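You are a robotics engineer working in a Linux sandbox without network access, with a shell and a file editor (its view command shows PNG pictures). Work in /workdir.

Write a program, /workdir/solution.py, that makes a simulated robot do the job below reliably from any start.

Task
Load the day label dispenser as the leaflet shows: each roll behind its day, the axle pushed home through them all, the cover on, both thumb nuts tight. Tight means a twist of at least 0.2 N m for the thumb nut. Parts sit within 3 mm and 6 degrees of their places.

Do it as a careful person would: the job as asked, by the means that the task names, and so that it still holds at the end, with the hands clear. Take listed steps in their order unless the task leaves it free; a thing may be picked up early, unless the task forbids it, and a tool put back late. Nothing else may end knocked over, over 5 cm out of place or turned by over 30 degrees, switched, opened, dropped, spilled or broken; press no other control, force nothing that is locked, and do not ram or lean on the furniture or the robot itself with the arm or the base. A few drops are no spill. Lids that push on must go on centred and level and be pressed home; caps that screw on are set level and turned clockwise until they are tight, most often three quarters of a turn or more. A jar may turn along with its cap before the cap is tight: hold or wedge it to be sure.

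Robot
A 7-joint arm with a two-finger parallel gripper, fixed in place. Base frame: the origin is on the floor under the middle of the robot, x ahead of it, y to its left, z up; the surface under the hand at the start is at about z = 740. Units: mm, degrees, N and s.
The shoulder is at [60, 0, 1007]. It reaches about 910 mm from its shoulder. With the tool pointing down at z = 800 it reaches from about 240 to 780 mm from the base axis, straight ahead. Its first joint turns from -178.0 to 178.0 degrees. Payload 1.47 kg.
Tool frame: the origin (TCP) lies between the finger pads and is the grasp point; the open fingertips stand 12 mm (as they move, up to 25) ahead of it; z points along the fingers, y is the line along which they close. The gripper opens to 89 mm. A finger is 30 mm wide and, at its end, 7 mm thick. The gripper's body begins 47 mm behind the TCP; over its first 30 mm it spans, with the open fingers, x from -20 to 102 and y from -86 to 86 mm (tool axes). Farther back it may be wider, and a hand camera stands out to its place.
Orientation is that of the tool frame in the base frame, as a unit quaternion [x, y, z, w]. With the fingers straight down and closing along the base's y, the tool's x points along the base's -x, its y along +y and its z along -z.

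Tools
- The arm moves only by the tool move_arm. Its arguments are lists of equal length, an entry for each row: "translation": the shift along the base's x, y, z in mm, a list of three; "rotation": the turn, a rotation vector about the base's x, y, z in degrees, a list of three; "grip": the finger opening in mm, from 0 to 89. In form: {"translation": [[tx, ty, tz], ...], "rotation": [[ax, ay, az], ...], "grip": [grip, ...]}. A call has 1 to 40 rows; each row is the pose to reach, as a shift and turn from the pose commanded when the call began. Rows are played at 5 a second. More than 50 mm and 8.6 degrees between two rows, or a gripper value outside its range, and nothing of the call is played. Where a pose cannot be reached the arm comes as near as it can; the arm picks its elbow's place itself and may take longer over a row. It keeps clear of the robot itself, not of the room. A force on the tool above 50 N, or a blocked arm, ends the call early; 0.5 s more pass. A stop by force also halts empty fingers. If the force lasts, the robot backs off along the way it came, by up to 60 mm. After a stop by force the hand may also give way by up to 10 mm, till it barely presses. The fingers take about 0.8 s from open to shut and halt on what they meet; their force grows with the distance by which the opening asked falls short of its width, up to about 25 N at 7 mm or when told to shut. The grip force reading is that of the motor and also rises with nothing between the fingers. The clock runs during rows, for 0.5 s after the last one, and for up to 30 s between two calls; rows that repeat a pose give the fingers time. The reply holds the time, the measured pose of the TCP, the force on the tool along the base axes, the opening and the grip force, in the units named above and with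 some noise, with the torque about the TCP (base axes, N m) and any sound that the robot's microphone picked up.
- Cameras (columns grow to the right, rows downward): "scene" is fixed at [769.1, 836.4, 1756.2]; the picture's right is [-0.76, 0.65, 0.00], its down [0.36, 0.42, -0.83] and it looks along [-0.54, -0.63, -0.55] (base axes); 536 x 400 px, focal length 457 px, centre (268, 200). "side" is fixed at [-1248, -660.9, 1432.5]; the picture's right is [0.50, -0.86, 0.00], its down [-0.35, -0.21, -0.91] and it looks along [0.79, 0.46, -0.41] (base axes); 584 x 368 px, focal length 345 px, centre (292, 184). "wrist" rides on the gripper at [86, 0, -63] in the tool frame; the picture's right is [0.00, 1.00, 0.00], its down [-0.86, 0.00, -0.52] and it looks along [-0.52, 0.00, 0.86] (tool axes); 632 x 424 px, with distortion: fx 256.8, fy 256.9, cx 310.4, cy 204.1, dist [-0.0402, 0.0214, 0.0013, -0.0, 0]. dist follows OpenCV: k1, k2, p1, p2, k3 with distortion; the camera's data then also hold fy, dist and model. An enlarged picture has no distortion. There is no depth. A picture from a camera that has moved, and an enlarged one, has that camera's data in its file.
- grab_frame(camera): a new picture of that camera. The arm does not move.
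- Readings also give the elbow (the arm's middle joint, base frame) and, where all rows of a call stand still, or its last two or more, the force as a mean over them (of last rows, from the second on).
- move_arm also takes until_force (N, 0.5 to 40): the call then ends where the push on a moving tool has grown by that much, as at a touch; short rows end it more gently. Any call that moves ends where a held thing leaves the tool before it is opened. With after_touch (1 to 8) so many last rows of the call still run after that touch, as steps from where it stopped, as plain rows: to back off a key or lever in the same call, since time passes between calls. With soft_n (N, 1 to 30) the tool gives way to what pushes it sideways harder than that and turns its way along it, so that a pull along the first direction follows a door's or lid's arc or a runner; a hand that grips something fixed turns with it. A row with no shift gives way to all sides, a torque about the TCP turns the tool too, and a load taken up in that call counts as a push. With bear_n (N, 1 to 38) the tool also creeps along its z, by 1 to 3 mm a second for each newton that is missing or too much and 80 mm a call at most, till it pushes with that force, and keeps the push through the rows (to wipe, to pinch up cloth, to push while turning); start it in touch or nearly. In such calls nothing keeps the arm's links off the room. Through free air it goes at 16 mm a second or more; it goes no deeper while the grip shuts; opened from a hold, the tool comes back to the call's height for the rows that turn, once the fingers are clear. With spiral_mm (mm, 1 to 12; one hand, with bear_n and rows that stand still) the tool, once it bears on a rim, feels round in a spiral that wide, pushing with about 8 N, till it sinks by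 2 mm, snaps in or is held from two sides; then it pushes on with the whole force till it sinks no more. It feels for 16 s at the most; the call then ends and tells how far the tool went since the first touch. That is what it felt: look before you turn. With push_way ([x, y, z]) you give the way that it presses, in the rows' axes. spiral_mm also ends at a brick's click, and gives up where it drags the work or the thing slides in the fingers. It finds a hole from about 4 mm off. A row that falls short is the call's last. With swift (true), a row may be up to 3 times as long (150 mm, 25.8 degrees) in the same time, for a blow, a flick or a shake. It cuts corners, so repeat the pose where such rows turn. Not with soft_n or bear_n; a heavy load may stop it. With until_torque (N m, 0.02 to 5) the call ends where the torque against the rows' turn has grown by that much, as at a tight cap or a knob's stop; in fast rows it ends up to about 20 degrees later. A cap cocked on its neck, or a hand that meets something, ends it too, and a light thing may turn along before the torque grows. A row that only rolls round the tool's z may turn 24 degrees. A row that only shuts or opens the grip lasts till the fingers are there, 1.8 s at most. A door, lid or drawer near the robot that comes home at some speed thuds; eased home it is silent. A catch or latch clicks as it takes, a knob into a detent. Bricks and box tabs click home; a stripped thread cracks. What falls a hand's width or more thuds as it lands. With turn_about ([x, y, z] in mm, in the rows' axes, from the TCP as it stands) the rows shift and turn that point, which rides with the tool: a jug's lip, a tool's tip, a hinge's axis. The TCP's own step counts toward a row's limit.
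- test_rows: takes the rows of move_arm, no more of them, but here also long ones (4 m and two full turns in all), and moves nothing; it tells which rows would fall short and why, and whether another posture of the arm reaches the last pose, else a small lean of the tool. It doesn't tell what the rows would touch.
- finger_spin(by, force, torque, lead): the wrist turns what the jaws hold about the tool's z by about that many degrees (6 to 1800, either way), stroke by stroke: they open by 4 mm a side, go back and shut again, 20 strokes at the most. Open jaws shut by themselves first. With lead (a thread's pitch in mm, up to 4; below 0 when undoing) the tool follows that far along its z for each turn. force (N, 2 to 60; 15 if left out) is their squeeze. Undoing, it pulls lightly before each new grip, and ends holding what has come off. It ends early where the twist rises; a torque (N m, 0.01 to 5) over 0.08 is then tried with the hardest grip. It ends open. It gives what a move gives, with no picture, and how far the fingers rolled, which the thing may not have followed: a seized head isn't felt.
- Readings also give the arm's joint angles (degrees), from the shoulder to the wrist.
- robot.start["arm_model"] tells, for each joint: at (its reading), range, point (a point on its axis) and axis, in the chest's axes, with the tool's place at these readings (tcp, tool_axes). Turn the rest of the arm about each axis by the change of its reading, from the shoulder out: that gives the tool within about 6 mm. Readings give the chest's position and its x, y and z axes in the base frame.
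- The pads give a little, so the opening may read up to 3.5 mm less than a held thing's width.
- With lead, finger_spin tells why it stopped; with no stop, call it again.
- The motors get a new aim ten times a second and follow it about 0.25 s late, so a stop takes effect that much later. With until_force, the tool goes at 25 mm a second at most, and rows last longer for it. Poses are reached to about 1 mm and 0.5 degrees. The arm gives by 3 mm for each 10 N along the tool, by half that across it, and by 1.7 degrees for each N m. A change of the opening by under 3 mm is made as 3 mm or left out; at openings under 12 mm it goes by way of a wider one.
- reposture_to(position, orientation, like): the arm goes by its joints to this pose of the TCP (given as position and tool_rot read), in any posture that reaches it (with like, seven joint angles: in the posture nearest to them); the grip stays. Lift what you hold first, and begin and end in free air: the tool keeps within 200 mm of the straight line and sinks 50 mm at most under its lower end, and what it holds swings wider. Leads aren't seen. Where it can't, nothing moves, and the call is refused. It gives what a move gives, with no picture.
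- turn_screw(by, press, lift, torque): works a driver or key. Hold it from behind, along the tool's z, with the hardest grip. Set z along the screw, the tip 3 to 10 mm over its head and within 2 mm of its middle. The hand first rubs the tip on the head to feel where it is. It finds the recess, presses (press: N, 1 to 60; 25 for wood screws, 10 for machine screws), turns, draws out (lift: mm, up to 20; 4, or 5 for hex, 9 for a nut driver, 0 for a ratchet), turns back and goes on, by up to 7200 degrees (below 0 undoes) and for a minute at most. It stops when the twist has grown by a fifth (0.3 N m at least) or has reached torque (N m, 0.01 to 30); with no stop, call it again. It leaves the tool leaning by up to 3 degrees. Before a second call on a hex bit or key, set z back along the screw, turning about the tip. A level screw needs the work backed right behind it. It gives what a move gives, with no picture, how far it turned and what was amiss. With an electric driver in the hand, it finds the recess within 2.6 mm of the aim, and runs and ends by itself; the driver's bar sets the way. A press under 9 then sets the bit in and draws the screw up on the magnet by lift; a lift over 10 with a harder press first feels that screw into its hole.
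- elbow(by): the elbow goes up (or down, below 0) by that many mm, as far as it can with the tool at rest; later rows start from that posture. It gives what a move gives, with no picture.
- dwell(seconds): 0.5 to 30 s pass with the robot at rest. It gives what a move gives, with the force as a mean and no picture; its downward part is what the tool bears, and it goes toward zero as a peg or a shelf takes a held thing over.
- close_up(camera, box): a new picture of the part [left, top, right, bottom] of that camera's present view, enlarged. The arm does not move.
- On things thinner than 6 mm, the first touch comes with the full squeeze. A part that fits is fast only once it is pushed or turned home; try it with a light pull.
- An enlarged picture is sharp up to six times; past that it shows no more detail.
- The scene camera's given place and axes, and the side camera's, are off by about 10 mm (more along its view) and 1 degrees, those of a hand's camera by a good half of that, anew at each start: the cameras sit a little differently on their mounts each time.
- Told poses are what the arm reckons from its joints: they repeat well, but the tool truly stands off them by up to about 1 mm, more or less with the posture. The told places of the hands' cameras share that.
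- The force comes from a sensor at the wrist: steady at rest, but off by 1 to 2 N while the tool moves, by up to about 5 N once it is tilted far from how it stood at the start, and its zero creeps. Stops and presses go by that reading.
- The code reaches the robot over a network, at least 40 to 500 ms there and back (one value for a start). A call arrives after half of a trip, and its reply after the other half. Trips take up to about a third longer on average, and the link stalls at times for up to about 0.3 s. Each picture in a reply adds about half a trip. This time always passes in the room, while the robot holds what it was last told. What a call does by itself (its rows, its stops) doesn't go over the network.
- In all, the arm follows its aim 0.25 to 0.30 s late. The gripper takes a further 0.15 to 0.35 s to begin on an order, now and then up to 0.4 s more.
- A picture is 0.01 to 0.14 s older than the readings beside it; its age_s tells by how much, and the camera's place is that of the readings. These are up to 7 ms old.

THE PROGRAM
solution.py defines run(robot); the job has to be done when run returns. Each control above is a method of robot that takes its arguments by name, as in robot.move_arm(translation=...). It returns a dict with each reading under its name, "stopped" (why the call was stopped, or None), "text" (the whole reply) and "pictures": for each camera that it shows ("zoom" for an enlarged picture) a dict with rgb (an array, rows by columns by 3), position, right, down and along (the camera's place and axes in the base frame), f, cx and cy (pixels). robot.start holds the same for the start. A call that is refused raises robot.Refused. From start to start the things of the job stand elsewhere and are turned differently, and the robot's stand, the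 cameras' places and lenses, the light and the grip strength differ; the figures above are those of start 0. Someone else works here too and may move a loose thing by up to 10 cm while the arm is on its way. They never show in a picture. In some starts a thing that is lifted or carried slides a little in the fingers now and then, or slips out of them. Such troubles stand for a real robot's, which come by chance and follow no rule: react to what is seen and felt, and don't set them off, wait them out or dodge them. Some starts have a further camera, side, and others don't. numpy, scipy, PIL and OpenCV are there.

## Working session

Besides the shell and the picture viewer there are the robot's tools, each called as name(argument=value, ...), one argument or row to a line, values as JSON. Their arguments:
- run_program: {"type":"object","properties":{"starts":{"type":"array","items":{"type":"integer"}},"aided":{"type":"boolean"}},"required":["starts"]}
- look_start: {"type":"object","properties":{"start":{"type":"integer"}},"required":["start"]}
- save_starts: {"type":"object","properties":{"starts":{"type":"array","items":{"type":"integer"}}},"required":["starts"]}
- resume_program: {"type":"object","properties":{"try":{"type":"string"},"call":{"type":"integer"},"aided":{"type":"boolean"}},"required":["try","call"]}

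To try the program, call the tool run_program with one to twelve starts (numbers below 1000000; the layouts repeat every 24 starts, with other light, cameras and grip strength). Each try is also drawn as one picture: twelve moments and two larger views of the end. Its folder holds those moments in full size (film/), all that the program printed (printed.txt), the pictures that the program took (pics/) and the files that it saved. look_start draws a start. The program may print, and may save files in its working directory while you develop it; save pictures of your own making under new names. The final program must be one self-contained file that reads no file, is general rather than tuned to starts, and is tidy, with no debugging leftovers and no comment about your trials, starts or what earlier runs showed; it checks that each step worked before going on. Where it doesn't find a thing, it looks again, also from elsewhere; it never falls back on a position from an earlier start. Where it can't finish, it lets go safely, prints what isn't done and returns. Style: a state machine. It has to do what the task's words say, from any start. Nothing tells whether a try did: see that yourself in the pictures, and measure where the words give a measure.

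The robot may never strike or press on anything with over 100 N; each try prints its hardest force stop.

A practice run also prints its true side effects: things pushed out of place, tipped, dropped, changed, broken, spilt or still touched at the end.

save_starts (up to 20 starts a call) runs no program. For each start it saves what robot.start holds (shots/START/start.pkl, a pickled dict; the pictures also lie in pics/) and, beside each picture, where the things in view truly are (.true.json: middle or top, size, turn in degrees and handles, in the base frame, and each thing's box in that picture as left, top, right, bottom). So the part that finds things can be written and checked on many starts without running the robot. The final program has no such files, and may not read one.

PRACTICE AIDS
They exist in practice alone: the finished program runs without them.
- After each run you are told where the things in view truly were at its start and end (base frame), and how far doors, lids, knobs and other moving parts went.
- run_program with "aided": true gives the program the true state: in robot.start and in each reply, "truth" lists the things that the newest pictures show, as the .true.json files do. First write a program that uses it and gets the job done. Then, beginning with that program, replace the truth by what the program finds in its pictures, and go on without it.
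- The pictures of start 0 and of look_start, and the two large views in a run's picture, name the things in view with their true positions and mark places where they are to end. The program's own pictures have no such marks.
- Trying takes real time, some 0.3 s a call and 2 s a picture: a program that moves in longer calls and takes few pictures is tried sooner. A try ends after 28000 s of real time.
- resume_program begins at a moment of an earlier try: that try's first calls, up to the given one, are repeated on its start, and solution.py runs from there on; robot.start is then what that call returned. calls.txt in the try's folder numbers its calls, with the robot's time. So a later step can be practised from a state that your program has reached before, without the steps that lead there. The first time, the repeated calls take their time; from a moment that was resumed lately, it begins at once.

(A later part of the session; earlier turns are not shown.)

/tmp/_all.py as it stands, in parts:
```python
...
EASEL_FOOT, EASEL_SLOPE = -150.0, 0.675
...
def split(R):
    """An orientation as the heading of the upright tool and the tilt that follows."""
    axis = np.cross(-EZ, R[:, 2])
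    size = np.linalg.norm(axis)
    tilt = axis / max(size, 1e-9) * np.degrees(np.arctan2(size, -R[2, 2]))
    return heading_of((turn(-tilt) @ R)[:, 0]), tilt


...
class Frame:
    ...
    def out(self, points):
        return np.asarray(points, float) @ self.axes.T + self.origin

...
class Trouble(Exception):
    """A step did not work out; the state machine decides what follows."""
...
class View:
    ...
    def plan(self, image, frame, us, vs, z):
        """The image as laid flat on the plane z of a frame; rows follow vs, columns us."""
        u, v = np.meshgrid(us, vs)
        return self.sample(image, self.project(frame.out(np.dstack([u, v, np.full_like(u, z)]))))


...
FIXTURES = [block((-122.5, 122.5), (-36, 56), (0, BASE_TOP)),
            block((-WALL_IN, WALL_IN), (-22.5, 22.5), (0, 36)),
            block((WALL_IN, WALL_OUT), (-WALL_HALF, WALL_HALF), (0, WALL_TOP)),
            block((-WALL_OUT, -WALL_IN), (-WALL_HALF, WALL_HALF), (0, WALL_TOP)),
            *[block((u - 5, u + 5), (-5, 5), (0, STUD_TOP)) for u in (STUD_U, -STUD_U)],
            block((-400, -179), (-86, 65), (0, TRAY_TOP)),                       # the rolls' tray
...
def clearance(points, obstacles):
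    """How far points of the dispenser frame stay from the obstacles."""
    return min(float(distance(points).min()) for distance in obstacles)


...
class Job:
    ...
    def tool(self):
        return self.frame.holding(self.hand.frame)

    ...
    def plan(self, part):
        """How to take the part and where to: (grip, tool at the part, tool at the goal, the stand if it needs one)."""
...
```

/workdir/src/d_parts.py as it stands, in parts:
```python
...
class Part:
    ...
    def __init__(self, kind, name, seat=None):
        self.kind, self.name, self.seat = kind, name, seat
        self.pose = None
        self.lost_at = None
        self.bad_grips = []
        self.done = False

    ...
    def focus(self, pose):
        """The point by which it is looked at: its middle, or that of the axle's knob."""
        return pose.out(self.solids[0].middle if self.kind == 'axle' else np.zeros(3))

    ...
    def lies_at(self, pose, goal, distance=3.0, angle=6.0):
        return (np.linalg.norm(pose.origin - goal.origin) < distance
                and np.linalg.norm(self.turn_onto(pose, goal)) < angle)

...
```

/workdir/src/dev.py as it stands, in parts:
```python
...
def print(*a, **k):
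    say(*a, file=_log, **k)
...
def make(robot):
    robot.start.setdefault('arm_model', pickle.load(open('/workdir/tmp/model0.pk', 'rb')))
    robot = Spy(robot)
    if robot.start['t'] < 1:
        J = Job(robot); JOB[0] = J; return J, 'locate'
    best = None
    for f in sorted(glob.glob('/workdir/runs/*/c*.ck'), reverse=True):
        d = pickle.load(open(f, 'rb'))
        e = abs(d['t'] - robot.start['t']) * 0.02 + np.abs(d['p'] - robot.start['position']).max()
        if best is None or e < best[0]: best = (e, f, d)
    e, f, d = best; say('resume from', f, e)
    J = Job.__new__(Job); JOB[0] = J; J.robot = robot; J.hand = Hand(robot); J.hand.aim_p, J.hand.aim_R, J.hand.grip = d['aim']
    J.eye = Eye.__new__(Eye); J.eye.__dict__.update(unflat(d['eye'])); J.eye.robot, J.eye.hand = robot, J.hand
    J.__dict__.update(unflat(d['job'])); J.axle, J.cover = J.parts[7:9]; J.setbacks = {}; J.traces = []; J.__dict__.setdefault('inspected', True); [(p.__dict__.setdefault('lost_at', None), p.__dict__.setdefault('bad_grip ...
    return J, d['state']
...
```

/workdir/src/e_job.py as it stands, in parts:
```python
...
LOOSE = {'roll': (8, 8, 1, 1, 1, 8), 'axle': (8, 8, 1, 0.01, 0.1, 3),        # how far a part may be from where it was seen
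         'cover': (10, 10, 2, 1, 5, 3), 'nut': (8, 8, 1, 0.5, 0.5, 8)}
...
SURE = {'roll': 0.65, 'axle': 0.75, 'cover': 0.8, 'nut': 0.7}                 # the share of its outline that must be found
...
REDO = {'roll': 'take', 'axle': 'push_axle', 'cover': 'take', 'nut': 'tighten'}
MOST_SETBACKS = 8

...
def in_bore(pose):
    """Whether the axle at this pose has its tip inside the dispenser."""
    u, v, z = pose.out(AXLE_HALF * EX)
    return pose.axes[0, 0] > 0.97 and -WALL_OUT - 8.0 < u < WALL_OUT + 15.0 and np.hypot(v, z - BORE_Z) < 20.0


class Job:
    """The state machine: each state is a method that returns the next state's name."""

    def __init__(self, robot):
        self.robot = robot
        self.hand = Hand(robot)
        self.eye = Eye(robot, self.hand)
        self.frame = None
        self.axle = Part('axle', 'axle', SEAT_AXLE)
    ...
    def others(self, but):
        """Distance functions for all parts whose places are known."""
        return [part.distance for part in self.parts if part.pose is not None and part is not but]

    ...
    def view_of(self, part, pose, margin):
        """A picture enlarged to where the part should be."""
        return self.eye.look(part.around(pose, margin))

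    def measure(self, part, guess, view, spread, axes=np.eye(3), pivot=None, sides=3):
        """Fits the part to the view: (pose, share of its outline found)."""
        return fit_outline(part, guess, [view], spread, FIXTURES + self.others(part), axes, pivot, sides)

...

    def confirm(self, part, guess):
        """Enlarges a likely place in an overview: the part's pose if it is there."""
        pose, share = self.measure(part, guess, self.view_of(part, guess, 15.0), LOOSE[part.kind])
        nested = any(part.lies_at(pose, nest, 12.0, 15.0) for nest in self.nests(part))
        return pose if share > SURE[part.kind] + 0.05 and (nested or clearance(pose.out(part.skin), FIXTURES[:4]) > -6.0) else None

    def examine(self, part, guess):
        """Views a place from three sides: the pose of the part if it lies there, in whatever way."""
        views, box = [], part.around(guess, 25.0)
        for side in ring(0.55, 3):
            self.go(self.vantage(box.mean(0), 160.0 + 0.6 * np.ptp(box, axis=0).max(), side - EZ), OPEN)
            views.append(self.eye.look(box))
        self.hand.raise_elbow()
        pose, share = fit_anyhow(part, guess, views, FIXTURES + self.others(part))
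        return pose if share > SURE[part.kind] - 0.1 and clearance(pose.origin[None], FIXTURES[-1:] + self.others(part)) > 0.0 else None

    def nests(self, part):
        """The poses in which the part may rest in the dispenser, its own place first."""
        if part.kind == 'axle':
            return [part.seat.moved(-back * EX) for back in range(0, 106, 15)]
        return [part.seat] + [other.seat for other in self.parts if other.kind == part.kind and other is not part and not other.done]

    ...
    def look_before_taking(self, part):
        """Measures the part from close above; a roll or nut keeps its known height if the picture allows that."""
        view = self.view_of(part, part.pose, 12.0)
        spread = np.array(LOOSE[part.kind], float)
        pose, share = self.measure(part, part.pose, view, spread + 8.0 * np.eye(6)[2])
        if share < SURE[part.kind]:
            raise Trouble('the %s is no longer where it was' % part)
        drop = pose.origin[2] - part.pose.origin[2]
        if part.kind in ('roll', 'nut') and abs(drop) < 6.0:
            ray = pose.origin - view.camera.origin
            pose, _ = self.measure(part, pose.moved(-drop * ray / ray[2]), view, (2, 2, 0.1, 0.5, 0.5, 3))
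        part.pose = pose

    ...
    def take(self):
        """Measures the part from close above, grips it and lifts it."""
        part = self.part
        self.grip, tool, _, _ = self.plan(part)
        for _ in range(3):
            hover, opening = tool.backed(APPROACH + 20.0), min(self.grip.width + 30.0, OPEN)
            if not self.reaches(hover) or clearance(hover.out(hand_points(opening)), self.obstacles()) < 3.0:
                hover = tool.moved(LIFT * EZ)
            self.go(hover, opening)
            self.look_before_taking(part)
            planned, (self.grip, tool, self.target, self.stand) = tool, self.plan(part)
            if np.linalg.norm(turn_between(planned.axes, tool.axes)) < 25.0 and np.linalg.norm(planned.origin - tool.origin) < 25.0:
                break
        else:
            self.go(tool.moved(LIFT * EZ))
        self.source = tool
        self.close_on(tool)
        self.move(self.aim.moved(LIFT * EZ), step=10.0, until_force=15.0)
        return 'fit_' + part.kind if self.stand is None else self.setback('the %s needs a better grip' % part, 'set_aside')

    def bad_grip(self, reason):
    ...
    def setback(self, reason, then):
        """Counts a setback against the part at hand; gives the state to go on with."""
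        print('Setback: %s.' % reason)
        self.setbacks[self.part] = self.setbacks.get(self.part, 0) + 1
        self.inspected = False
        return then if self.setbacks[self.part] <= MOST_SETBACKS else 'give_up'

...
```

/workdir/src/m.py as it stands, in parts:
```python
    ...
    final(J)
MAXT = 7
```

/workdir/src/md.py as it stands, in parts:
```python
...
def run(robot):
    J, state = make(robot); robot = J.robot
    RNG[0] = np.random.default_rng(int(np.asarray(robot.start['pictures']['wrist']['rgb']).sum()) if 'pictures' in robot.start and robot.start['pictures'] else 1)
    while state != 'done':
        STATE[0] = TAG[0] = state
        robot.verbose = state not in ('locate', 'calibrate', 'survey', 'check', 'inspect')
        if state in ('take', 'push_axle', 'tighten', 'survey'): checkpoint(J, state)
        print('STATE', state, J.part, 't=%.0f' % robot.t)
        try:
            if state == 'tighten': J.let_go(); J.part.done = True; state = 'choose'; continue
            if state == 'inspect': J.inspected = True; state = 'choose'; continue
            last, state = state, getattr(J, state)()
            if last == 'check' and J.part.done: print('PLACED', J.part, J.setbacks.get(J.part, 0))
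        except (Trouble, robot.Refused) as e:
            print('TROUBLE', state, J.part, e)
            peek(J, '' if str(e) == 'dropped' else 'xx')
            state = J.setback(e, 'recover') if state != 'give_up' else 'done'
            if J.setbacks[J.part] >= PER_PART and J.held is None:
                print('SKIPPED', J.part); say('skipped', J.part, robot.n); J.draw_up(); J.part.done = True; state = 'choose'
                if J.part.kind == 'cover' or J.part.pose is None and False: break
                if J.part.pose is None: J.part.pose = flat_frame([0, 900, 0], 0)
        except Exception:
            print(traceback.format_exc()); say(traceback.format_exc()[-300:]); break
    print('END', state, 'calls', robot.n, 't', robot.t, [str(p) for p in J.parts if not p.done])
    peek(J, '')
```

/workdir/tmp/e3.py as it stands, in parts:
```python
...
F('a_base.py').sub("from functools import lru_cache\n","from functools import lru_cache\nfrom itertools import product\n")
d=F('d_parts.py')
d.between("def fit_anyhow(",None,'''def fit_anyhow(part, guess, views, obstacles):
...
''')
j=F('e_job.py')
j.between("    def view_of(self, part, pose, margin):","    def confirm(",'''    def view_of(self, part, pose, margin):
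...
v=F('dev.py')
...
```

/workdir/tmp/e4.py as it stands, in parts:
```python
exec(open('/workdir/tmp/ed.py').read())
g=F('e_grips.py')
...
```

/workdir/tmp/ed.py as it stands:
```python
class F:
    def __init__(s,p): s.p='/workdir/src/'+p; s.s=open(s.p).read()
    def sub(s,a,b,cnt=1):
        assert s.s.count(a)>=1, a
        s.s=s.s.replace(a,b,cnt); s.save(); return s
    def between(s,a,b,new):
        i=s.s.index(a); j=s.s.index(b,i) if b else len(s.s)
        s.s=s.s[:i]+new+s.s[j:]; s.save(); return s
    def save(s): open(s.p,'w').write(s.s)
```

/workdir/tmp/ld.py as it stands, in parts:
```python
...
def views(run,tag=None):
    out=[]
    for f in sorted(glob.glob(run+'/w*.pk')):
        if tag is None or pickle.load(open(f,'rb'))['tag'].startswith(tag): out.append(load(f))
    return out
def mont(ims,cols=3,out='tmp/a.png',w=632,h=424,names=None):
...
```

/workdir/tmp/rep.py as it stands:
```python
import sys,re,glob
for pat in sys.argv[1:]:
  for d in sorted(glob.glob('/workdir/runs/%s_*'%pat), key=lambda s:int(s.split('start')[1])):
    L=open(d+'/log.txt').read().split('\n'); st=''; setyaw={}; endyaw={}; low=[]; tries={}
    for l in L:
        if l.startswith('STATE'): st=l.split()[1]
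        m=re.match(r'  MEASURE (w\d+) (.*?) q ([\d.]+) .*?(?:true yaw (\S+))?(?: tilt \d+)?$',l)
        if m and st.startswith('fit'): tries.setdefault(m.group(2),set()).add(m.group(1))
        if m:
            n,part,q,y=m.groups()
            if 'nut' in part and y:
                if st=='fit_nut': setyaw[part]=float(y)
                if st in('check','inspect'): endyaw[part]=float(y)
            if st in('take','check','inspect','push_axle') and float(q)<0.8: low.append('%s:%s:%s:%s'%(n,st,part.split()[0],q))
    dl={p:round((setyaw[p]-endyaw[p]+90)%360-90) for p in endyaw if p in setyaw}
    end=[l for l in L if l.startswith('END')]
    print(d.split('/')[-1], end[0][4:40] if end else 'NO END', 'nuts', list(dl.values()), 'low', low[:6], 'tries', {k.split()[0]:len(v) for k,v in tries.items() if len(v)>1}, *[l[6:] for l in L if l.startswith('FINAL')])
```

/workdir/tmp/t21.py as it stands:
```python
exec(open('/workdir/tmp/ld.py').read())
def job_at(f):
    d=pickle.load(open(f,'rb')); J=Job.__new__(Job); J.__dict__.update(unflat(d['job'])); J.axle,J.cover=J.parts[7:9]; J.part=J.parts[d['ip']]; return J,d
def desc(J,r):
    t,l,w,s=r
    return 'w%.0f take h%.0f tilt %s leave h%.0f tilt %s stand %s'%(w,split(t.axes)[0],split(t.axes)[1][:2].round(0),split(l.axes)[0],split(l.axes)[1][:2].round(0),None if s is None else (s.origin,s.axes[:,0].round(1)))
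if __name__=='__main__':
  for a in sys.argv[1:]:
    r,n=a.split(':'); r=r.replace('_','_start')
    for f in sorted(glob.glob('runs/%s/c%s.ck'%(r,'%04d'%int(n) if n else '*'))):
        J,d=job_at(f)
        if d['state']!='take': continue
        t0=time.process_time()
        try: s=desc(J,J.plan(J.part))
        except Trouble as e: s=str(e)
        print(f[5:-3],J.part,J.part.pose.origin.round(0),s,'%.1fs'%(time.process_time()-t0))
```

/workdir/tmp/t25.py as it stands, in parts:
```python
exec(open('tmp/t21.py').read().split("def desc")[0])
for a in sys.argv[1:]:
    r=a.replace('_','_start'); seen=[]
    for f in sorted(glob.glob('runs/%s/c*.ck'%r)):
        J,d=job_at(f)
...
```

```bash
cd /workdir && python3 - <<'E'
exec(open('/workdir/tmp/ed.py').read())
J=F('e_job.py')
J.between('    def confirm(self, part, guess):','    def examine(','''    def confirm(self, part, guess):
        """Enlarges a likely place in an overview: the part's pose if it is there, and not just drawn on the leaflet."""
        point = part.focus(guess)
        if (point[1] < EASEL_FOOT and part is not self.cover) or any(np.linalg.norm(point - p) < 15.0 for p in part.missed_at):
            return None
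        pose, share = self.measure(part, guess, self.view_of(part, guess, 15.0), LOOSE[part.kind])
        nested = any(part.lies_at(pose, nest, 12.0, 15.0) for nest in self.nests(part))
        clear = nested or clearance(pose.out(part.skin), FIXTURES[:4]) > -6.0
        return pose if share > sure(part, pose) + 0.05 and clear else None

''')
J.sub("        return pose if share > SURE[part.kind] - 0.1 and clearance(pose.origin[None], FIXTURES[-1:] + self.others(part)) > 0.0 else None\n",
"""        clear = clearance(pose.origin[None], FIXTURES[-1:] + self.others(part)) > 0.0
        return pose if share > sure(part, pose) - 0.1 and clear else None
""")
J.sub('''class Job:''','''def sure(part, pose):
    """The share of its outline that proves a part found; of a loose axle, some of the rod must show too."""
    return SURE[part.kind] + 0.2 * (part.kind == 'axle' and not in_bore(pose))


class Job:''')
J.sub('''        if share < SURE[part.kind]:
            raise Trouble('the %s is no longer''','''        if share < SURE[part.kind]:
            part.missed_at.append(part.focus(part.pose))
            raise Trouble('the %s is no longer''')
J.sub('''        return 'fit_' + part.kind if self.stand is None else self.setback('the %s needs a better grip' % part, 'set_aside')
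''','''        if self.stand is None:
            return 'fit_' + part.kind
        part.bad_grips = []
        return self.setback('the %s needs a better grip' % part, 'set_aside')
''')
J.sub("MOST_SETBACKS = 8","MOST_SETBACKS = 10")
P=F('d_parts.py')
P.sub('''        self.lost_at = None
        self.bad_grips = []
''','''        self.lost_at = None     # where it was last known to be
        self.missed_at = []     # where it seemed to be from afar, but was not from close by
        self.bad_grips = []
''')
D=F('dev.py')
D.sub("p.__dict__.setdefault('bad_grips', []))","p.__dict__.setdefault('bad_grips', []), p.__dict__.setdefault('missed_at', []))")
F('md.py').sub("if J.setbacks[J.part] >= PER_PART and J.held is None:","if J.part is None and J.setbacks[None] > 2: break\n            if J.part is not None and J.setbacks[J.part] >= PER_PART and J.held is None:")
F('m.py').sub("MAXT = 7","MAXT = 12")
E
sed -n 735,760p runs/042_start3/log.txt | grep -v TRUE | cut -c1-170;  grep -n "TRUE thumb" runs/042_start16/log.txt | cut -c1-80 | tail -12; ./mk.sh dev m
```

```text
  MEASURE w0599 MON nut q 1.00 [-246.4  119.5    8.1] moved [-1.5  0.6  0.1] [ 0.  0. -0.] h -17.3 z 90.0 err [ 0.5 -1.1  0.3] true yaw -177.1 tilt 0
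  MEASURE w0600 SUN nut q 0.21 [77.8 96.4 13.5] moved [0.6 0.6 0. ] [ 0.  -0.   0.2] h 90.2 z 0.0 err [ 13.1  89.  -78.3] true yaw 179.9 tilt 0
  MEASURE w0603 SUN nut q 0.00 [153.2   3.7   8. ] moved [0. 0. 0.] [0. 0. 0.] h 0.0 z 90.0 err [ 88.6  -3.7 -83.8] true yaw 179.9 tilt 0
  MEASURE w0608 SUN nut q 0.48 [-263.5 -220.3    8. ] moved [-1.9  0.1  0. ] [-0.  0.  0.] h 57.4 z 90.0 err [ -16.6 -340.9    0.3] true yaw -177.1 tilt 0
STATE search MON nut t=932
   [609 t=938.2] 26  p=[-251.6  120.4  141. ] F=[-0.2  0.5  0.2] M=[-0.08  0.   -0.01] w=88.9 gf=0.0   
   [611 t=944.4] 27  p=[-244.2  115.8  140.8] F=[-0.4 -0.2 -0.3] M=[ 0.04 -0.04 -0.01] w=88.9 gf=0.0   
   [613 t=947.8] 13  p=[-237.9  209.8  105.7] F=[-0.3  0.5 -1.4] M=[-0.13  0.01  0.03] w=88.9 gf=0.0   
  EXAMINE [610, 612, 614] MON nut q 0.99 [-246.1  120.     7.5] h -40 tilt 2 err [ 0.8 -0.6 -0.2] true yaw -177.1 tilt 0 1.8s
STATE choose MON nut t=948
   [615 t=950.6] 1  p=[-238.1  209.8  105.9] F=[-0.2  0.6 -0.9] M=[-0.12  0.04  0.02] w=88.9 gf=0.1   
CHECKPOINT take 615 950.6
STATE take MON nut t=951
   [616 t=955.5] 21  p=[-243.8  118.4  102. ] F=[-0.4  0.1 -0.9] M=[0.01 0.02 0.  ] w=56.7 gf=0.1   
  MEASURE w0617 MON nut q 1.00 [-246.7  119.5    8.4] moved [-0.6 -0.4  0.9] [-0.  0.  0.] h -40.1 z 88.1 err [ 0.2 -1.   0.6] true yaw -177.1 tilt 0
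  MEASURE w0617 MON nut q 0.99 [-246.4  119.9    7.5] moved [ 0. -0.  0.] [-0. -0. -0.] h -40.2 z 88.1 err [ 0.5 -0.6 -0.2] true yaw -177.1 tilt 0
   [618 t=957.3] 4  p=[-244.7  118.4   81.4] F=[-0.3  0.1 -0.1] M=[-0.04 -0.01  0.01] w=38.7 gf=0.0   
   [619 t=960.7] 14 {'until_force': 5.0} p=[-246.1  119.6   27.1] F=[-0.3  0.7 -0.7] M=[-0.11 -0.02  0.  ] w=38.7 gf=0.0   
   [620 t=962.7] 4  p=[-246.1  119.8   27.2] F=[-0.3  0.6 -0.6] M=[-0.11 -0.01  0.01] w=0.0 gf=20.5   
TROUBLE take MON nut the fingers did not close on the MON nut
Setback: the fingers did not close on the MON nut.
STATE recover MON nut t=963
   [622 t=964.0] 3  p=[-246.1  119.8   27.1] F=[-0.3  0.6 -0.7] M=[-0.09 -0.05  0.01] w=0.0 gf=20.0   
   [623 t=967.1] 8 {'until_force': 10.0} p=[-246.2  119.4   87.4] F=[-0.1  0.4 -0.5] M=[-0.06  0.    0.  ] w=0.0 gf=20.3   
   SWIVEL 624 -5 [-89.0, 24.0, 10.2, 110.1, -8.1, 46.5, 11.7]
   [624 t=968.0] elbow {'by': 300.0} p=[-246.   119.6   86.8] F=[-0.4  0.4 -0.5] M=[-0.05 -0.05  0.  ] w=0.0 gf=20.0  {'out of reach, approached as far as the arm can': '
435:   TRUE thumb nut [-219.6  100.9    7.3] yaw 146.1 tilt 0 [740.0, 756.0]  
436:   TRUE thumb nut [-298.8  117.8    7.3] yaw -146.9 tilt 0 [740.0, 756.0]  
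487:   TRUE thumb nut [-219.6  100.9    7.3] yaw 146.1 tilt 0 [740.0, 756.0]  
488:   TRUE thumb nut [-298.8  117.8    7.3] yaw -146.9 tilt 0 [740.0, 756.0]  
559:   TRUE thumb nut [-219.6  100.9    7.3] yaw 146.1 tilt 0 [740.0, 756.0]  
560:   TRUE thumb nut [-298.8  117.8    7.3] yaw -146.9 tilt 0 [740.0, 756.0]  
636:   TRUE thumb nut [47.2  3.1 91.3] yaw 171.1 tilt 0 [824.0, 840.0]  
637:   TRUE thumb nut [-298.8  117.8    7.3] yaw -146.9 tilt 0 [740.0, 756.0]  
695:   TRUE thumb nut [47.2  3.1 91.3] yaw 171.1 tilt 0 [824.0, 840.0]  
696:   TRUE thumb nut [-1339.7  1851.3  -726.7] yaw 67.1 tilt 90 [-4.0, 31.0]  
1321:   TRUE thumb nut [115.8   1.1  97.3] yaw 169.1 tilt 0 [830.0, 846.0]  
1322:   TRUE thumb nut [-1367.9  1786.2  -726.7] yaw -112.9 tilt 90 [-5.0, 32.0]
```

run_program(
  starts=[75,77,79,82,84,88,89,90,94,95,53],
  aided=true,
)

```text
start 75: the program ran to its end; ended at 1010 s after 417 calls; force stops 0; side effects: none; picture: runs/048_start75/film.png
truly, at the start (base frame, mm): blue label roll middle [161.0, -646.0, 770.0], turned -45.0 degrees; yellow label roll middle [281.0, -647.0, 770.0], turned -45.0 degrees; red label roll middle [121.0, -685.0, 770.0], turned -45.0 degrees; brown label roll middle [240.0, -567.0, 770.0], turned -45.0 degrees; green label roll middle [202.0, -726.0, 770.0], turned -45.0 degrees; orange label roll middle [200.0, -606.0, 770.0], turned -45.0 degrees; black label roll middle [242.0, -687.0, 770.0], turned -45.0 degrees; axle rod middle [226.0, -376.0, 748.0], turned -135.0 degrees; clear cover middle [523.0, -451.0, 755.0], turned -136.0 degrees; thumb nut middle [225.0, -493.0, 748.0], turned -160.0 degrees; thumb nut middle [152.0, -535.0, 748.0], turned -132.0 degrees; bearing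 ring middle [629.0, -148.0, 745.0], turned -135.0 degrees; spacer sleeve middle [700.0, -219.0, 752.0], turned -135.0 degrees; day label leaflet middle [560.0, -675.0, 873.0], turned -135.0 degrees; spindle nut middle [771.0, -290.0, 749.0], turned -135.0 degrees
truly, at the end (base frame, mm): blue label roll middle [475.0, -378.0, 786.0], turned -45.0 degrees; yellow label roll middle [453.0, -401.0, 786.0], turned -45.0 degrees; red label roll middle [431.0, -423.0, 786.0], turned -45.0 degrees; brown label roll middle [410.0, -445.0, 786.0], turned -45.0 degrees; green label roll middle [389.0, -468.0, 786.0], turned 135.0 degrees; orange label roll middle [365.0, -488.0, 786.0], turned -45.0 degrees; black label roll middle [343.0, -510.0, 786.0], turned -45.0 degrees; axle rod middle [401.0, -456.0, 785.0], turned -135.0 degrees; clear cover middle [410.0, -445.0, 821.0], turned -135.0 degrees; thumb nut middle [493.0, -363.0, 832.0], turned -130.0 degrees; thumb nut middle [327.0, -528.0, 832.0], turned -143.0 degrees; day label leaflet middle [560.0, -675.0, 873.0], turned -135.0 degrees
T218 take the fingers did not close on the MON nut
end done calls 414 t 1005.6 []

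start 77: the program ran to its end; ended at 1066 s after 405 calls; force stops 0; side effects: none; picture: runs/048_start77/film.png
truly, at the start (base frame, mm): blue label roll middle [161.0, -646.0, 770.0], turned -45.0 degrees; yellow label roll middle [281.0, -647.0, 770.0], turned -45.0 degrees; red label roll middle [121.0, -685.0, 770.0], turned -45.0 degrees; brown label roll middle [240.0, -567.0, 770.0], turned -45.0 degrees; green label roll middle [202.0, -726.0, 770.0], turned -45.0 degrees; orange label roll middle [200.0, -606.0, 770.0], turned -45.0 degrees; black label roll middle [242.0, -687.0, 770.0], turned -45.0 degrees; axle rod middle [300.0, -226.0, 748.0], turned -71.0 degrees; clear cover middle [551.0, -414.0, 752.0], turned -128.0 degrees; thumb nut middle [149.0, -499.0, 748.0], turned -159.0 degrees; thumb nut middle [78.0, -441.0, 748.0], turned -156.0 degrees
truly, at the end (base frame, mm): blue label roll middle [475.0, -379.0, 786.0], turned -45.0 degrees; yellow label roll middle [453.0, -400.0, 786.0], turned -45.0 degrees; red label roll middle [431.0, -423.0, 786.0], turned -45.0 degrees; brown label roll middle [409.0, -444.0, 786.0], turned -45.0 degrees; green label roll middle [386.0, -467.0, 786.0], turned -45.0 degrees; orange label roll middle [365.0, -489.0, 786.0], turned -45.0 degrees; black label roll middle [344.0, -510.0, 786.0], turned -45.0 degrees; axle rod middle [399.0, -455.0, 785.0], turned -135.0 degrees; clear cover middle [410.0, -445.0, 821.0], turned -135.0 degrees; thumb nut middle [493.0, -363.0, 832.0], turned -152.0 degrees; thumb nut middle [327.0, -528.0, 832.0], turned -168.0 degrees; day label leaflet middle [583.0, -687.0, 873.0], turned -134.0 degrees
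end done calls 402 t 1061.2 []

start 79: the program ran to its end; ended at 1129 s after 380 calls; force stops 0; side effects: none; picture: runs/048_start79/film.png
truly, at the start (base frame, mm): blue label roll middle [570.0, -243.0, 770.0], turned 0.0 degrees; yellow label roll middle [656.0, -159.0, 770.0], turned 0.0 degrees; red label roll middle [570.0, -299.0, 770.0], turned 0.0 degrees; brown label roll middle [570.0, -131.0, 770.0], turned 0.0 degrees; green label roll middle [656.0, -271.0, 770.0], turned 0.0 degrees; orange label roll middle [570.0, -187.0, 770.0], turned 0.0 degrees; black label roll middle [656.0, -215.0, 770.0], turned 0.0 degrees; axle rod middle [429.0, 25.0, 748.0], turned 128.0 degrees; clear cover middle [707.0, 75.0, 755.0], turned -90.0 degrees; thumb nut middle [388.0, -124.0, 748.0], turned -84.0 degrees; thumb nut middle [499.0, -236.0, 748.0], turned -75.0 degrees
truly, at the end (base frame, mm): blue label roll middle [603.0, 168.0, 786.0], turned 0.0 degrees; yellow label roll middle [603.0, 137.0, 786.0], turned 0.0 degrees; red label roll middle [603.0, 106.0, 786.0], turned 0.0 degrees; brown label roll middle [603.0, 75.0, 786.0], turned 0.0 degrees; green label roll middle [603.0, 44.0, 786.0], turned 0.0 degrees; orange label roll middle [603.0, 13.0, 786.0], turned 0.0 degrees; black label roll middle [603.0, -18.0, 786.0], turned 0.0 degrees; axle rod middle [605.0, 62.0, 785.0], turned -90.0 degrees; clear cover middle [606.0, 76.0, 821.0], turned -90.0 degrees; thumb nut middle [605.0, -42.0, 832.0], turned -99.0 degrees; thumb nut middle [605.0, 192.0, 832.0], turned -52.0 degrees; day label leaflet middle [881.0, -53.0, 873.0], turned -85.0 degrees
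end done calls 376 t 1122.7 []

start 82: the program ran to its end; ended at 1058 s after 380 calls; force stops 0; side effects: none; picture: runs/048_start82/film.png
truly, at the start (base frame, mm): blue label roll middle [570.0, -343.0, 770.0], turned 0.0 degrees; yellow label roll middle [656.0, -259.0, 770.0], turned 0.0 degrees; red label roll middle [570.0, -399.0, 770.0], turned 0.0 degrees; brown label roll middle [570.0, -231.0, 770.0], turned 0.0 degrees; green label roll middle [656.0, -371.0, 770.0], turned 0.0 degrees; orange label roll middle [570.0, -287.0, 770.0], turned 0.0 degrees; black label roll middle [656.0, -315.0, 770.0], turned 0.0 degrees; axle rod middle [466.0, -81.0, 748.0], turned -59.0 degrees; clear cover middle [707.0, -25.0, 755.0], turned -90.0 degrees; thumb nut middle [496.0, -246.0, 748.0], turned -110.0 degrees; thumb nut middle [502.0, -316.0, 748.0], turned -64.0 degrees
truly, at the end (base frame, mm): blue label roll middle [603.0, 69.0, 786.0], turned 0.0 degrees; yellow label roll middle [603.0, 37.0, 786.0], turned 0.0 degrees; red label roll middle [603.0, 6.0, 786.0], turned 0.0 degrees; brown label roll middle [603.0, -25.0, 786.0], turned 0.0 degrees; green label roll middle [603.0, -56.0, 786.0], turned 0.0 degrees; orange label roll middle [603.0, -87.0, 786.0], turned 0.0 degrees; black label roll middle [603.0, -117.0, 786.0], turned 0.0 degrees; axle rod middle [606.0, -40.0, 785.0], turned -90.0 degrees; clear cover middle [605.0, -25.0, 821.0], turned -90.0 degrees; thumb nut middle [605.0, -142.0, 832.0], turned -130.0 degrees; thumb nut middle [605.0, 92.0, 832.0], turned -54.0 degrees; day label leaflet middle [874.0, -30.0, 873.0], turned -84.0 degrees
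end done calls 377 t 1053.0 []

start 84: the program ran to its end; ended at 1023 s after 407 calls; force stops 0; side effects: none; picture: runs/048_start84/film.png
truly, at the start (base frame, mm): blue label roll middle [570.0, -243.0, 770.0], turned 0.0 degrees; yellow label roll middle [656.0, -159.0, 770.0], turned 0.0 degrees; red label roll middle [570.0, -299.0, 770.0], turned 0.0 degrees; brown label roll middle [570.0, -131.0, 770.0], turned 0.0 degrees; green label roll middle [656.0, -271.0, 770.0], turned 0.0 degrees; orange label roll middle [570.0, -187.0, 770.0], turned 0.0 degrees; black label roll middle [656.0, -215.0, 770.0], turned 0.0 degrees; axle rod middle [425.0, -100.0, 748.0], turned -104.0 degrees; clear cover middle [718.0, 42.0, 755.0], turned -92.0 degrees; thumb nut middle [506.0, -152.0, 748.0], turned -98.0 degrees; thumb nut middle [504.0, -216.0, 748.0], turned -87.0 degrees; bearing ring middle [550.0, 440.0, 745.0], turned -90.0 degrees
truly, at the end (base frame, mm): blue label roll middle [603.0, 168.0, 786.0], turned 0.0 degrees; yellow label roll middle [604.0, 136.0, 786.0], turned 0.0 degrees; red label roll middle [603.0, 106.0, 786.0], turned 0.0 degrees; brown label roll middle [604.0, 75.0, 786.0], turned 0.0 degrees; green label roll middle [603.0, 44.0, 786.0], turned 0.0 degrees; orange label roll middle [603.0, 13.0, 786.0], turned 0.0 degrees; black label roll middle [603.0, -18.0, 786.0], turned 0.0 degrees; axle rod middle [605.0, 62.0, 785.0], turned -90.0 degrees; clear cover middle [605.0, 75.0, 821.0], turned -90.0 degrees; thumb nut middle [605.0, 192.0, 832.0], turned -90.0 degrees; thumb nut middle [605.0, -42.0, 832.0], turned -148.0 degrees; day label leaflet middle [895.0, 63.0, 873.0], turned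 -86.0 degrees
end done calls 404 t 1019.2 []

start 88: the program ran to its end; ended at 1094 s after 457 calls; force stops 0; side effects: none; picture: runs/048_start88/film.png
truly, at the start (base frame, mm): blue label roll middle [161.0, -646.0, 770.0], turned -45.0 degrees; yellow label roll middle [281.0, -647.0, 770.0], turned -45.0 degrees; red label roll middle [121.0, -685.0, 770.0], turned -45.0 degrees; brown label roll middle [240.0, -567.0, 770.0], turned -45.0 degrees; green label roll middle [202.0, -726.0, 770.0], turned -45.0 degrees; orange label roll middle [200.0, -606.0, 770.0], turned -45.0 degrees; black label roll middle [242.0, -687.0, 770.0], turned -45.0 degrees; axle rod middle [260.0, -389.0, 748.0], turned 83.0 degrees; clear cover middle [510.0, -486.0, 755.0], turned -134.0 degrees; thumb nut middle [185.0, -529.0, 748.0], turned -169.0 degrees; thumb nut middle [117.0, -573.0, 748.0], turned -102.0 degrees
truly, at the end (base frame, mm): blue label roll middle [475.0, -378.0, 786.0], turned -45.0 degrees; yellow label roll middle [453.0, -401.0, 786.0], turned -45.0 degrees; red label roll middle [432.0, -425.0, 785.0], turned -45.0 degrees; brown label roll middle [409.0, -445.0, 786.0], turned -45.0 degrees; green label roll middle [390.0, -468.0, 786.0], turned 135.0 degrees; orange label roll middle [365.0, -488.0, 786.0], turned -45.0 degrees; black label roll middle [344.0, -510.0, 786.0], turned -45.0 degrees; axle rod middle [401.0, -455.0, 785.0], turned -135.0 degrees; clear cover middle [411.0, -445.0, 821.0], turned -135.0 degrees; thumb nut middle [493.0, -363.0, 832.0], turned -168.0 degrees; thumb nut middle [327.0, -528.0, 832.0], turned -128.0 degrees; day label leaflet middle [599.0, -653.0, 873.0], turned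 -142.0 degrees
T86 fit_roll the arm was stopped on its way: stopped in row 1: the held thing left 
T276 take the fingers did not close on the MON nut
end done calls 454 t 1089.4 []

start 89: the program ran to its end; ended at 1100 s after 427 calls; force stops 0; side effects: none; picture: runs/048_start89/film.png
truly, at the start (base frame, mm): blue label roll middle [161.0, -646.0, 770.0], turned -45.0 degrees; yellow label roll middle [281.0, -647.0, 770.0], turned -45.0 degrees; red label roll middle [121.0, -685.0, 770.0], turned -45.0 degrees; brown label roll middle [240.0, -567.0, 770.0], turned -45.0 degrees; green label roll middle [202.0, -726.0, 770.0], turned -45.0 degrees; orange label roll middle [200.0, -606.0, 770.0], turned -45.0 degrees; black label roll middle [242.0, -687.0, 770.0], turned -45.0 degrees; axle rod middle [246.0, -310.0, 748.0], turned -107.0 degrees; clear cover middle [477.0, -514.0, 755.0], turned -134.0 degrees; thumb nut middle [131.0, -509.0, 748.0], turned -137.0 degrees; thumb nut middle [23.0, -499.0, 748.0], turned 73.0 degrees
truly, at the end (base frame, mm): blue label roll middle [475.0, -379.0, 786.0], turned -45.0 degrees; yellow label roll middle [453.0, -401.0, 786.0], turned -45.0 degrees; red label roll middle [431.0, -423.0, 786.0], turned -45.0 degrees; brown label roll middle [409.0, -444.0, 786.0], turned -45.0 degrees; green label roll middle [386.0, -467.0, 786.0], turned -45.0 degrees; orange label roll middle [364.0, -489.0, 786.0], turned -45.0 degrees; black label roll middle [345.0, -512.0, 786.0], turned 135.0 degrees; axle rod middle [400.0, -456.0, 785.0], turned -135.0 degrees; clear cover middle [410.0, -446.0, 821.0], turned -135.0 degrees; thumb nut middle [327.0, -528.0, 832.0], turned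 -153.0 degrees; thumb nut middle [493.0, -363.0, 832.0], turned 99.0 degrees; day label leaflet middle [585.0, -698.0, 873.0], turned -137.0 degrees
end done calls 424 t 1094.2 []

start 90: the program ran to its end; ended at 982 s after 410 calls; force stops 0; side effects: none; picture: runs/048_start90/film.png
truly, at the start (base frame, mm): blue label roll middle [570.0, -343.0, 770.0], turned 0.0 degrees; yellow label roll middle [656.0, -259.0, 770.0], turned 0.0 degrees; red label roll middle [570.0, -399.0, 770.0], turned 0.0 degrees; brown label roll middle [570.0, -231.0, 770.0], turned 0.0 degrees; green label roll middle [656.0, -371.0, 770.0], turned 0.0 degrees; orange label roll middle [570.0, -287.0, 770.0], turned 0.0 degrees; black label roll middle [656.0, -315.0, 770.0], turned 0.0 degrees; axle rod middle [430.0, 75.0, 748.0], turned 81.0 degrees; clear cover middle [707.0, -25.0, 755.0], turned -90.0 degrees; thumb nut middle [445.0, -255.0, 748.0], turned -79.0 degrees; thumb nut middle [490.0, -316.0, 748.0], turned -80.0 degrees
truly, at the end (base frame, mm): blue label roll middle [603.0, 68.0, 786.0], turned 0.0 degrees; yellow label roll middle [604.0, 37.0, 786.0], turned 0.0 degrees; red label roll middle [604.0, 6.0, 786.0], turned 0.0 degrees; brown label roll middle [604.0, -25.0, 786.0], turned 0.0 degrees; green label roll middle [604.0, -56.0, 786.0], turned 0.0 degrees; orange label roll middle [604.0, -87.0, 786.0], turned 0.0 degrees; black label roll middle [604.0, -118.0, 786.0], turned 0.0 degrees; axle rod middle [606.0, -38.0, 785.0], turned -90.0 degrees; clear cover middle [605.0, -24.0, 821.0], turned -90.0 degrees; thumb nut middle [605.0, 92.0, 832.0], turned -65.0 degrees; thumb nut middle [605.0, -142.0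, 832.0], turned -106.0 degrees; day label leaflet middle [882.0, -170.0, 873.0], turned -90.0 degrees
end done calls 407 t 978.9 []

start 94: the program ran to its end; ended at 1089 s after 421 calls; force stops 0; side effects: none; picture: runs/048_start94/film.png
truly, at the start (base frame, mm): blue label roll middle [161.0, -646.0, 770.0], turned -45.0 degrees; yellow label roll middle [281.0, -647.0, 770.0], turned -45.0 degrees; red label roll middle [121.0, -685.0, 770.0], turned -45.0 degrees; brown label roll middle [240.0, -567.0, 770.0], turned -45.0 degrees; green label roll middle [202.0, -726.0, 770.0], turned -45.0 degrees; orange label roll middle [200.0, -606.0, 770.0], turned -45.0 degrees; black label roll middle [242.0, -687.0, 770.0], turned -45.0 degrees; axle rod middle [216.0, -342.0, 748.0], turned -88.0 degrees; clear cover middle [482.0, -518.0, 755.0], turned -135.0 degrees; thumb nut middle [156.0, -512.0, 748.0], turned -137.0 degrees; thumb nut middle [115.0, -562.0, 748.0], turned -162.0 degrees
truly, at the end (base frame, mm): blue label roll middle [476.0, -380.0, 786.0], turned -45.0 degrees; yellow label roll middle [454.0, -402.0, 786.0], turned -45.0 degrees; red label roll middle [431.0, -423.0, 786.0], turned -45.0 degrees; brown label roll middle [410.0, -444.0, 786.0], turned -45.0 degrees; green label roll middle [389.0, -469.0, 786.0], turned 135.0 degrees; orange label roll middle [366.0, -488.0, 786.0], turned -45.0 degrees; black label roll middle [344.0, -510.0, 786.0], turned -45.0 degrees; axle rod middle [401.0, -456.0, 785.0], turned -135.0 degrees; clear cover middle [410.0, -444.0, 821.0], turned -135.0 degrees; thumb nut middle [493.0, -363.0, 832.0], turned -129.0 degrees; thumb nut middle [327.0, -528.0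, 832.0], turned -174.0 degrees; day label leaflet middle [538.0, -695.0, 873.0], turned -128.0 degrees
end done calls 418 t 1083.5 []

start 95: the program ran to its end; ended at 1157 s after 467 calls; force stops 0; side effects: none; picture: runs/048_start95/film.png
truly, at the start (base frame, mm): blue label roll middle [570.0, -343.0, 770.0], turned 0.0 degrees; yellow label roll middle [656.0, -259.0, 770.0], turned 0.0 degrees; red label roll middle [570.0, -399.0, 770.0], turned 0.0 degrees; brown label roll middle [570.0, -231.0, 770.0], turned 0.0 degrees; green label roll middle [656.0, -371.0, 770.0], turned 0.0 degrees; orange label roll middle [570.0, -287.0, 770.0], turned 0.0 degrees; black label roll middle [656.0, -315.0, 770.0], turned 0.0 degrees; axle rod middle [354.0, -36.0, 748.0], turned 82.0 degrees; clear cover middle [710.0, -30.0, 755.0], turned -92.0 degrees; thumb nut middle [404.0, -223.0, 748.0], turned -99.0 degrees; thumb nut middle [469.0, -306.0, 748.0], turned -64.0 degrees
truly, at the end (base frame, mm): blue label roll middle [603.0, 68.0, 786.0], turned 0.0 degrees; yellow label roll middle [603.0, 36.0, 786.0], turned 0.0 degrees; red label roll middle [603.0, 6.0, 786.0], turned 0.0 degrees; brown label roll middle [603.0, -25.0, 786.0], turned 0.0 degrees; green label roll middle [603.0, -56.0, 786.0], turned 0.0 degrees; orange label roll middle [603.0, -88.0, 786.0], turned 0.0 degrees; black label roll middle [603.0, -118.0, 786.0], turned 0.0 degrees; axle rod middle [605.0, -38.0, 785.0], turned -90.0 degrees; clear cover middle [604.0, -26.0, 821.0], turned -90.0 degrees; thumb nut middle [605.0, 92.0, 832.0], turned -87.0 degrees; thumb nut middle [605.0, -142.0, 832.0], turned -76.0 degrees; day label leaflet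 middle [859.0, -99.0, 873.0], turned -89.0 degrees
T176 fit_axle the axle has left the fingers
T221 set_aside the arm was stopped on its way: stopped in row 6: the held thing left 
end done calls 464 t 1153.0 []

start 53: the program ran to its end; ended at 1079 s after 414 calls; force stops 0; side effects: none; picture: runs/048_start53/film.png
truly, at the start (base frame, mm): blue label roll middle [161.0, -646.0, 770.0], turned -45.0 degrees; yellow label roll middle [281.0, -647.0, 770.0], turned -45.0 degrees; red label roll middle [121.0, -685.0, 770.0], turned -45.0 degrees; brown label roll middle [240.0, -567.0, 770.0], turned -45.0 degrees; green label roll middle [202.0, -726.0, 770.0], turned -45.0 degrees; orange label roll middle [200.0, -606.0, 770.0], turned -45.0 degrees; black label roll middle [241.0, -687.0, 770.0], turned -45.0 degrees; axle rod middle [300.0, -226.0, 748.0], turned -71.0 degrees; clear cover middle [551.0, -414.0, 752.0], turned -128.0 degrees; thumb nut middle [149.0, -499.0, 748.0], turned -159.0 degrees; thumb nut middle [78.0, -441.0, 748.0], turned -156.0 degrees
truly, at the end (base frame, mm): blue label roll middle [475.0, -378.0, 786.0], turned -45.0 degrees; yellow label roll middle [452.0, -401.0, 786.0], turned -45.0 degrees; red label roll middle [430.0, -423.0, 786.0], turned -45.0 degrees; brown label roll middle [408.0, -445.0, 786.0], turned -45.0 degrees; green label roll middle [388.0, -469.0, 786.0], turned 135.0 degrees; orange label roll middle [364.0, -489.0, 786.0], turned -45.0 degrees; black label roll middle [344.0, -509.0, 786.0], turned -45.0 degrees; axle rod middle [400.0, -455.0, 785.0], turned -135.0 degrees; clear cover middle [410.0, -445.0, 821.0], turned -135.0 degrees; thumb nut middle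 [327.0, -528.0, 832.0], turned -178.0 degrees; thumb nut middle [493.0, -363.0, 832.0], turned -154.0 degrees; day label leaflet middle [583.0, -687.0, 873.0], turned -134.0 degrees
T225 take the fingers did not close on the MON nut
end done calls 410 t 1072.7 []
```

```bash
cd /workdir && python3 tmp/rep.py 048 | cut -c1-260; cat > tmp/t28.py <<'E'
exec(open('tmp/t21.py').read().split("def desc")[0])
_alike=alike
def noflip(kind):
    c,m=_alike(kind); return (c[:72],m[:72]) if kind=='roll' else (c,m)
for a in sys.argv[1:]:
    for f in sorted(glob.glob('runs/%s/c*.ck'%a.replace('_','_start'))):
        J,d=job_at(f)
        if d['state']!='take' or J.part.kind!='roll': continue
        for p in J.parts: p.bad_grips=[]
        out=[]
        for alike in (_alike,noflip):
            try:
                g,t,l,s=J.plan(J.part); flip=(l.axes@g.tool.axes.T)[0,0]<0
                out.append('%s x%.0f z%s take %s leave %s stand %s'%('FLIP' if flip else '    ',g.tool.origin[0],g.tool.axes[:,2].round(2),t.axes[:,2].round(2),l.axes[:,2].round(2),None if s is None else s.origin))
            except Trouble as e: out.append(str(e))
        if out[0]!=out[1]: print(f[5:-3],J.part,J.part.pose.origin.round(0),'\n   ',out[0],'\n   ',out[1])
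E
python3 tmp/t28.py 048_75 048_77 048_89 048_94 048_82 048_95 036_62 036_63
```

```text
048_start53 done calls 410 t 1072.7 [] nuts [35, 37] low [] tries {'black': 2, 'SUN': 2} rolls [1.4 1.8 0. ] axle [-1.3  0.4 -1. ] cover [0.4 0.4 0. ]
048_start75 done calls 414 t 1005.6 [] nuts [31, 29] low [] tries {} rolls [0.7 1.9 0. ] axle [-1.3 -1.  -1. ] cover [0.4 0.4 0. ]
048_start77 done calls 402 t 1061.2 [] nuts [33, 31] low [] tries {} rolls [1.2 1.8 0. ] axle [-2.   1.1 -1. ] cover [0.4 0.4 0. ]
048_start79 done calls 376 t 1122.7 [] nuts [27, 30] low ['w0148:check:black:0.79', 'w0162:inspect:black:0.77'] tries {} rolls [0.  2.1 0. ] axle [-0.5  0.  -1. ] cover [ 1. -1.  0.]
048_start82 done calls 377 t 1053.0 [] nuts [35, 35] low ['w0214:check:cover:0.67'] tries {} rolls [1.  2.3 0. ] axle [-2.5 -1.  -1. ] cover [0. 0. 0.]
048_start84 done calls 404 t 1019.2 [] nuts [33, 81] low [] tries {'SUN': 4} rolls [1. 2. 0.] axle [-0.5  0.  -1. ] cover [-0.  0.  0.]
048_start88 done calls 454 t 1089.4 [] nuts [35, 35] low ['w0198:check:black:0.79'] tries {'cover': 3} rolls [0.9 1.9 1. ] axle [-0.6 -0.3 -1. ] cover [ 1.1 -0.4  0. ]
048_start89 done calls 424 t 1094.2 [] nuts [29, 32] low ['w0135:check:orange:0.76'] tries {} rolls [1.3 1.8 0. ] axle [-2.  -0.4 -1. ] cover [-0.4 -0.4  0. ]
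048_start90 done calls 407 t 978.9 [] nuts [30, 46] low ['w0153:check:black:0.76', 'w0167:inspect:black:0.79'] tries {'cover': 3} rolls [0.  1.9 0. ] axle [-0.5 -1.  -1. ] cover [ 1. -0.  0.]
048_start94 done calls 418 t 1083.5 [] nuts [32, 32] low ['w0153:check:black:0.72', 'w0167:inspect:black:0.67'] tries {'cover': 3} rolls [1.1 1.7 0. ] axle [-1.3 -1.  -1. ] cover [1.1 1.1 0. ]
048_start95 done calls 464 t 1153.0 [] nuts [32, 32] low ['w0151:check:black:0.78', 'w0194:inspect:black:0.79', 'w0239:inspect:black:0.79'] tries {} rolls [1.  2.1 0. ] axle [-0.5  0.  -1. ] cover [-1.  1.  0.]
```

```bash
cd /workdir && grep "MEASURE.*roll" runs/048_start75/log.txt | awk '{print $2,$3}' | uniq | sed -n 8,40p | tr '\n' ' '; python3 - <<'E'
exec(open('/workdir/tmp/ld.py').read())
V=[v for v in views('runs/048_start75') if v.tag.startswith('take') and 'roll' in v.tag]
C=[v for v in views('runs/048_start75') if v.tag.startswith('check') and 'roll' in v.tag]
mont(V[:7]+C[4:5],cols=4,w=316,h=212)
E
```

```text
w0041 blue w0047 blue w0054 blue w0057 yellow w0063 yellow w0070 yellow w0073 red w0079 red w0086 red w0089 brown w0095 brown w0102 brown w0105 green w0107 green w0113 green w0120 green w0123 orange w0129 orange w0136 orange w0139 black w0145 black w0152 black w0154 blue w0156 yellow w0158 red w0160 brown w0162 green w0164 orange w0166 black 
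```

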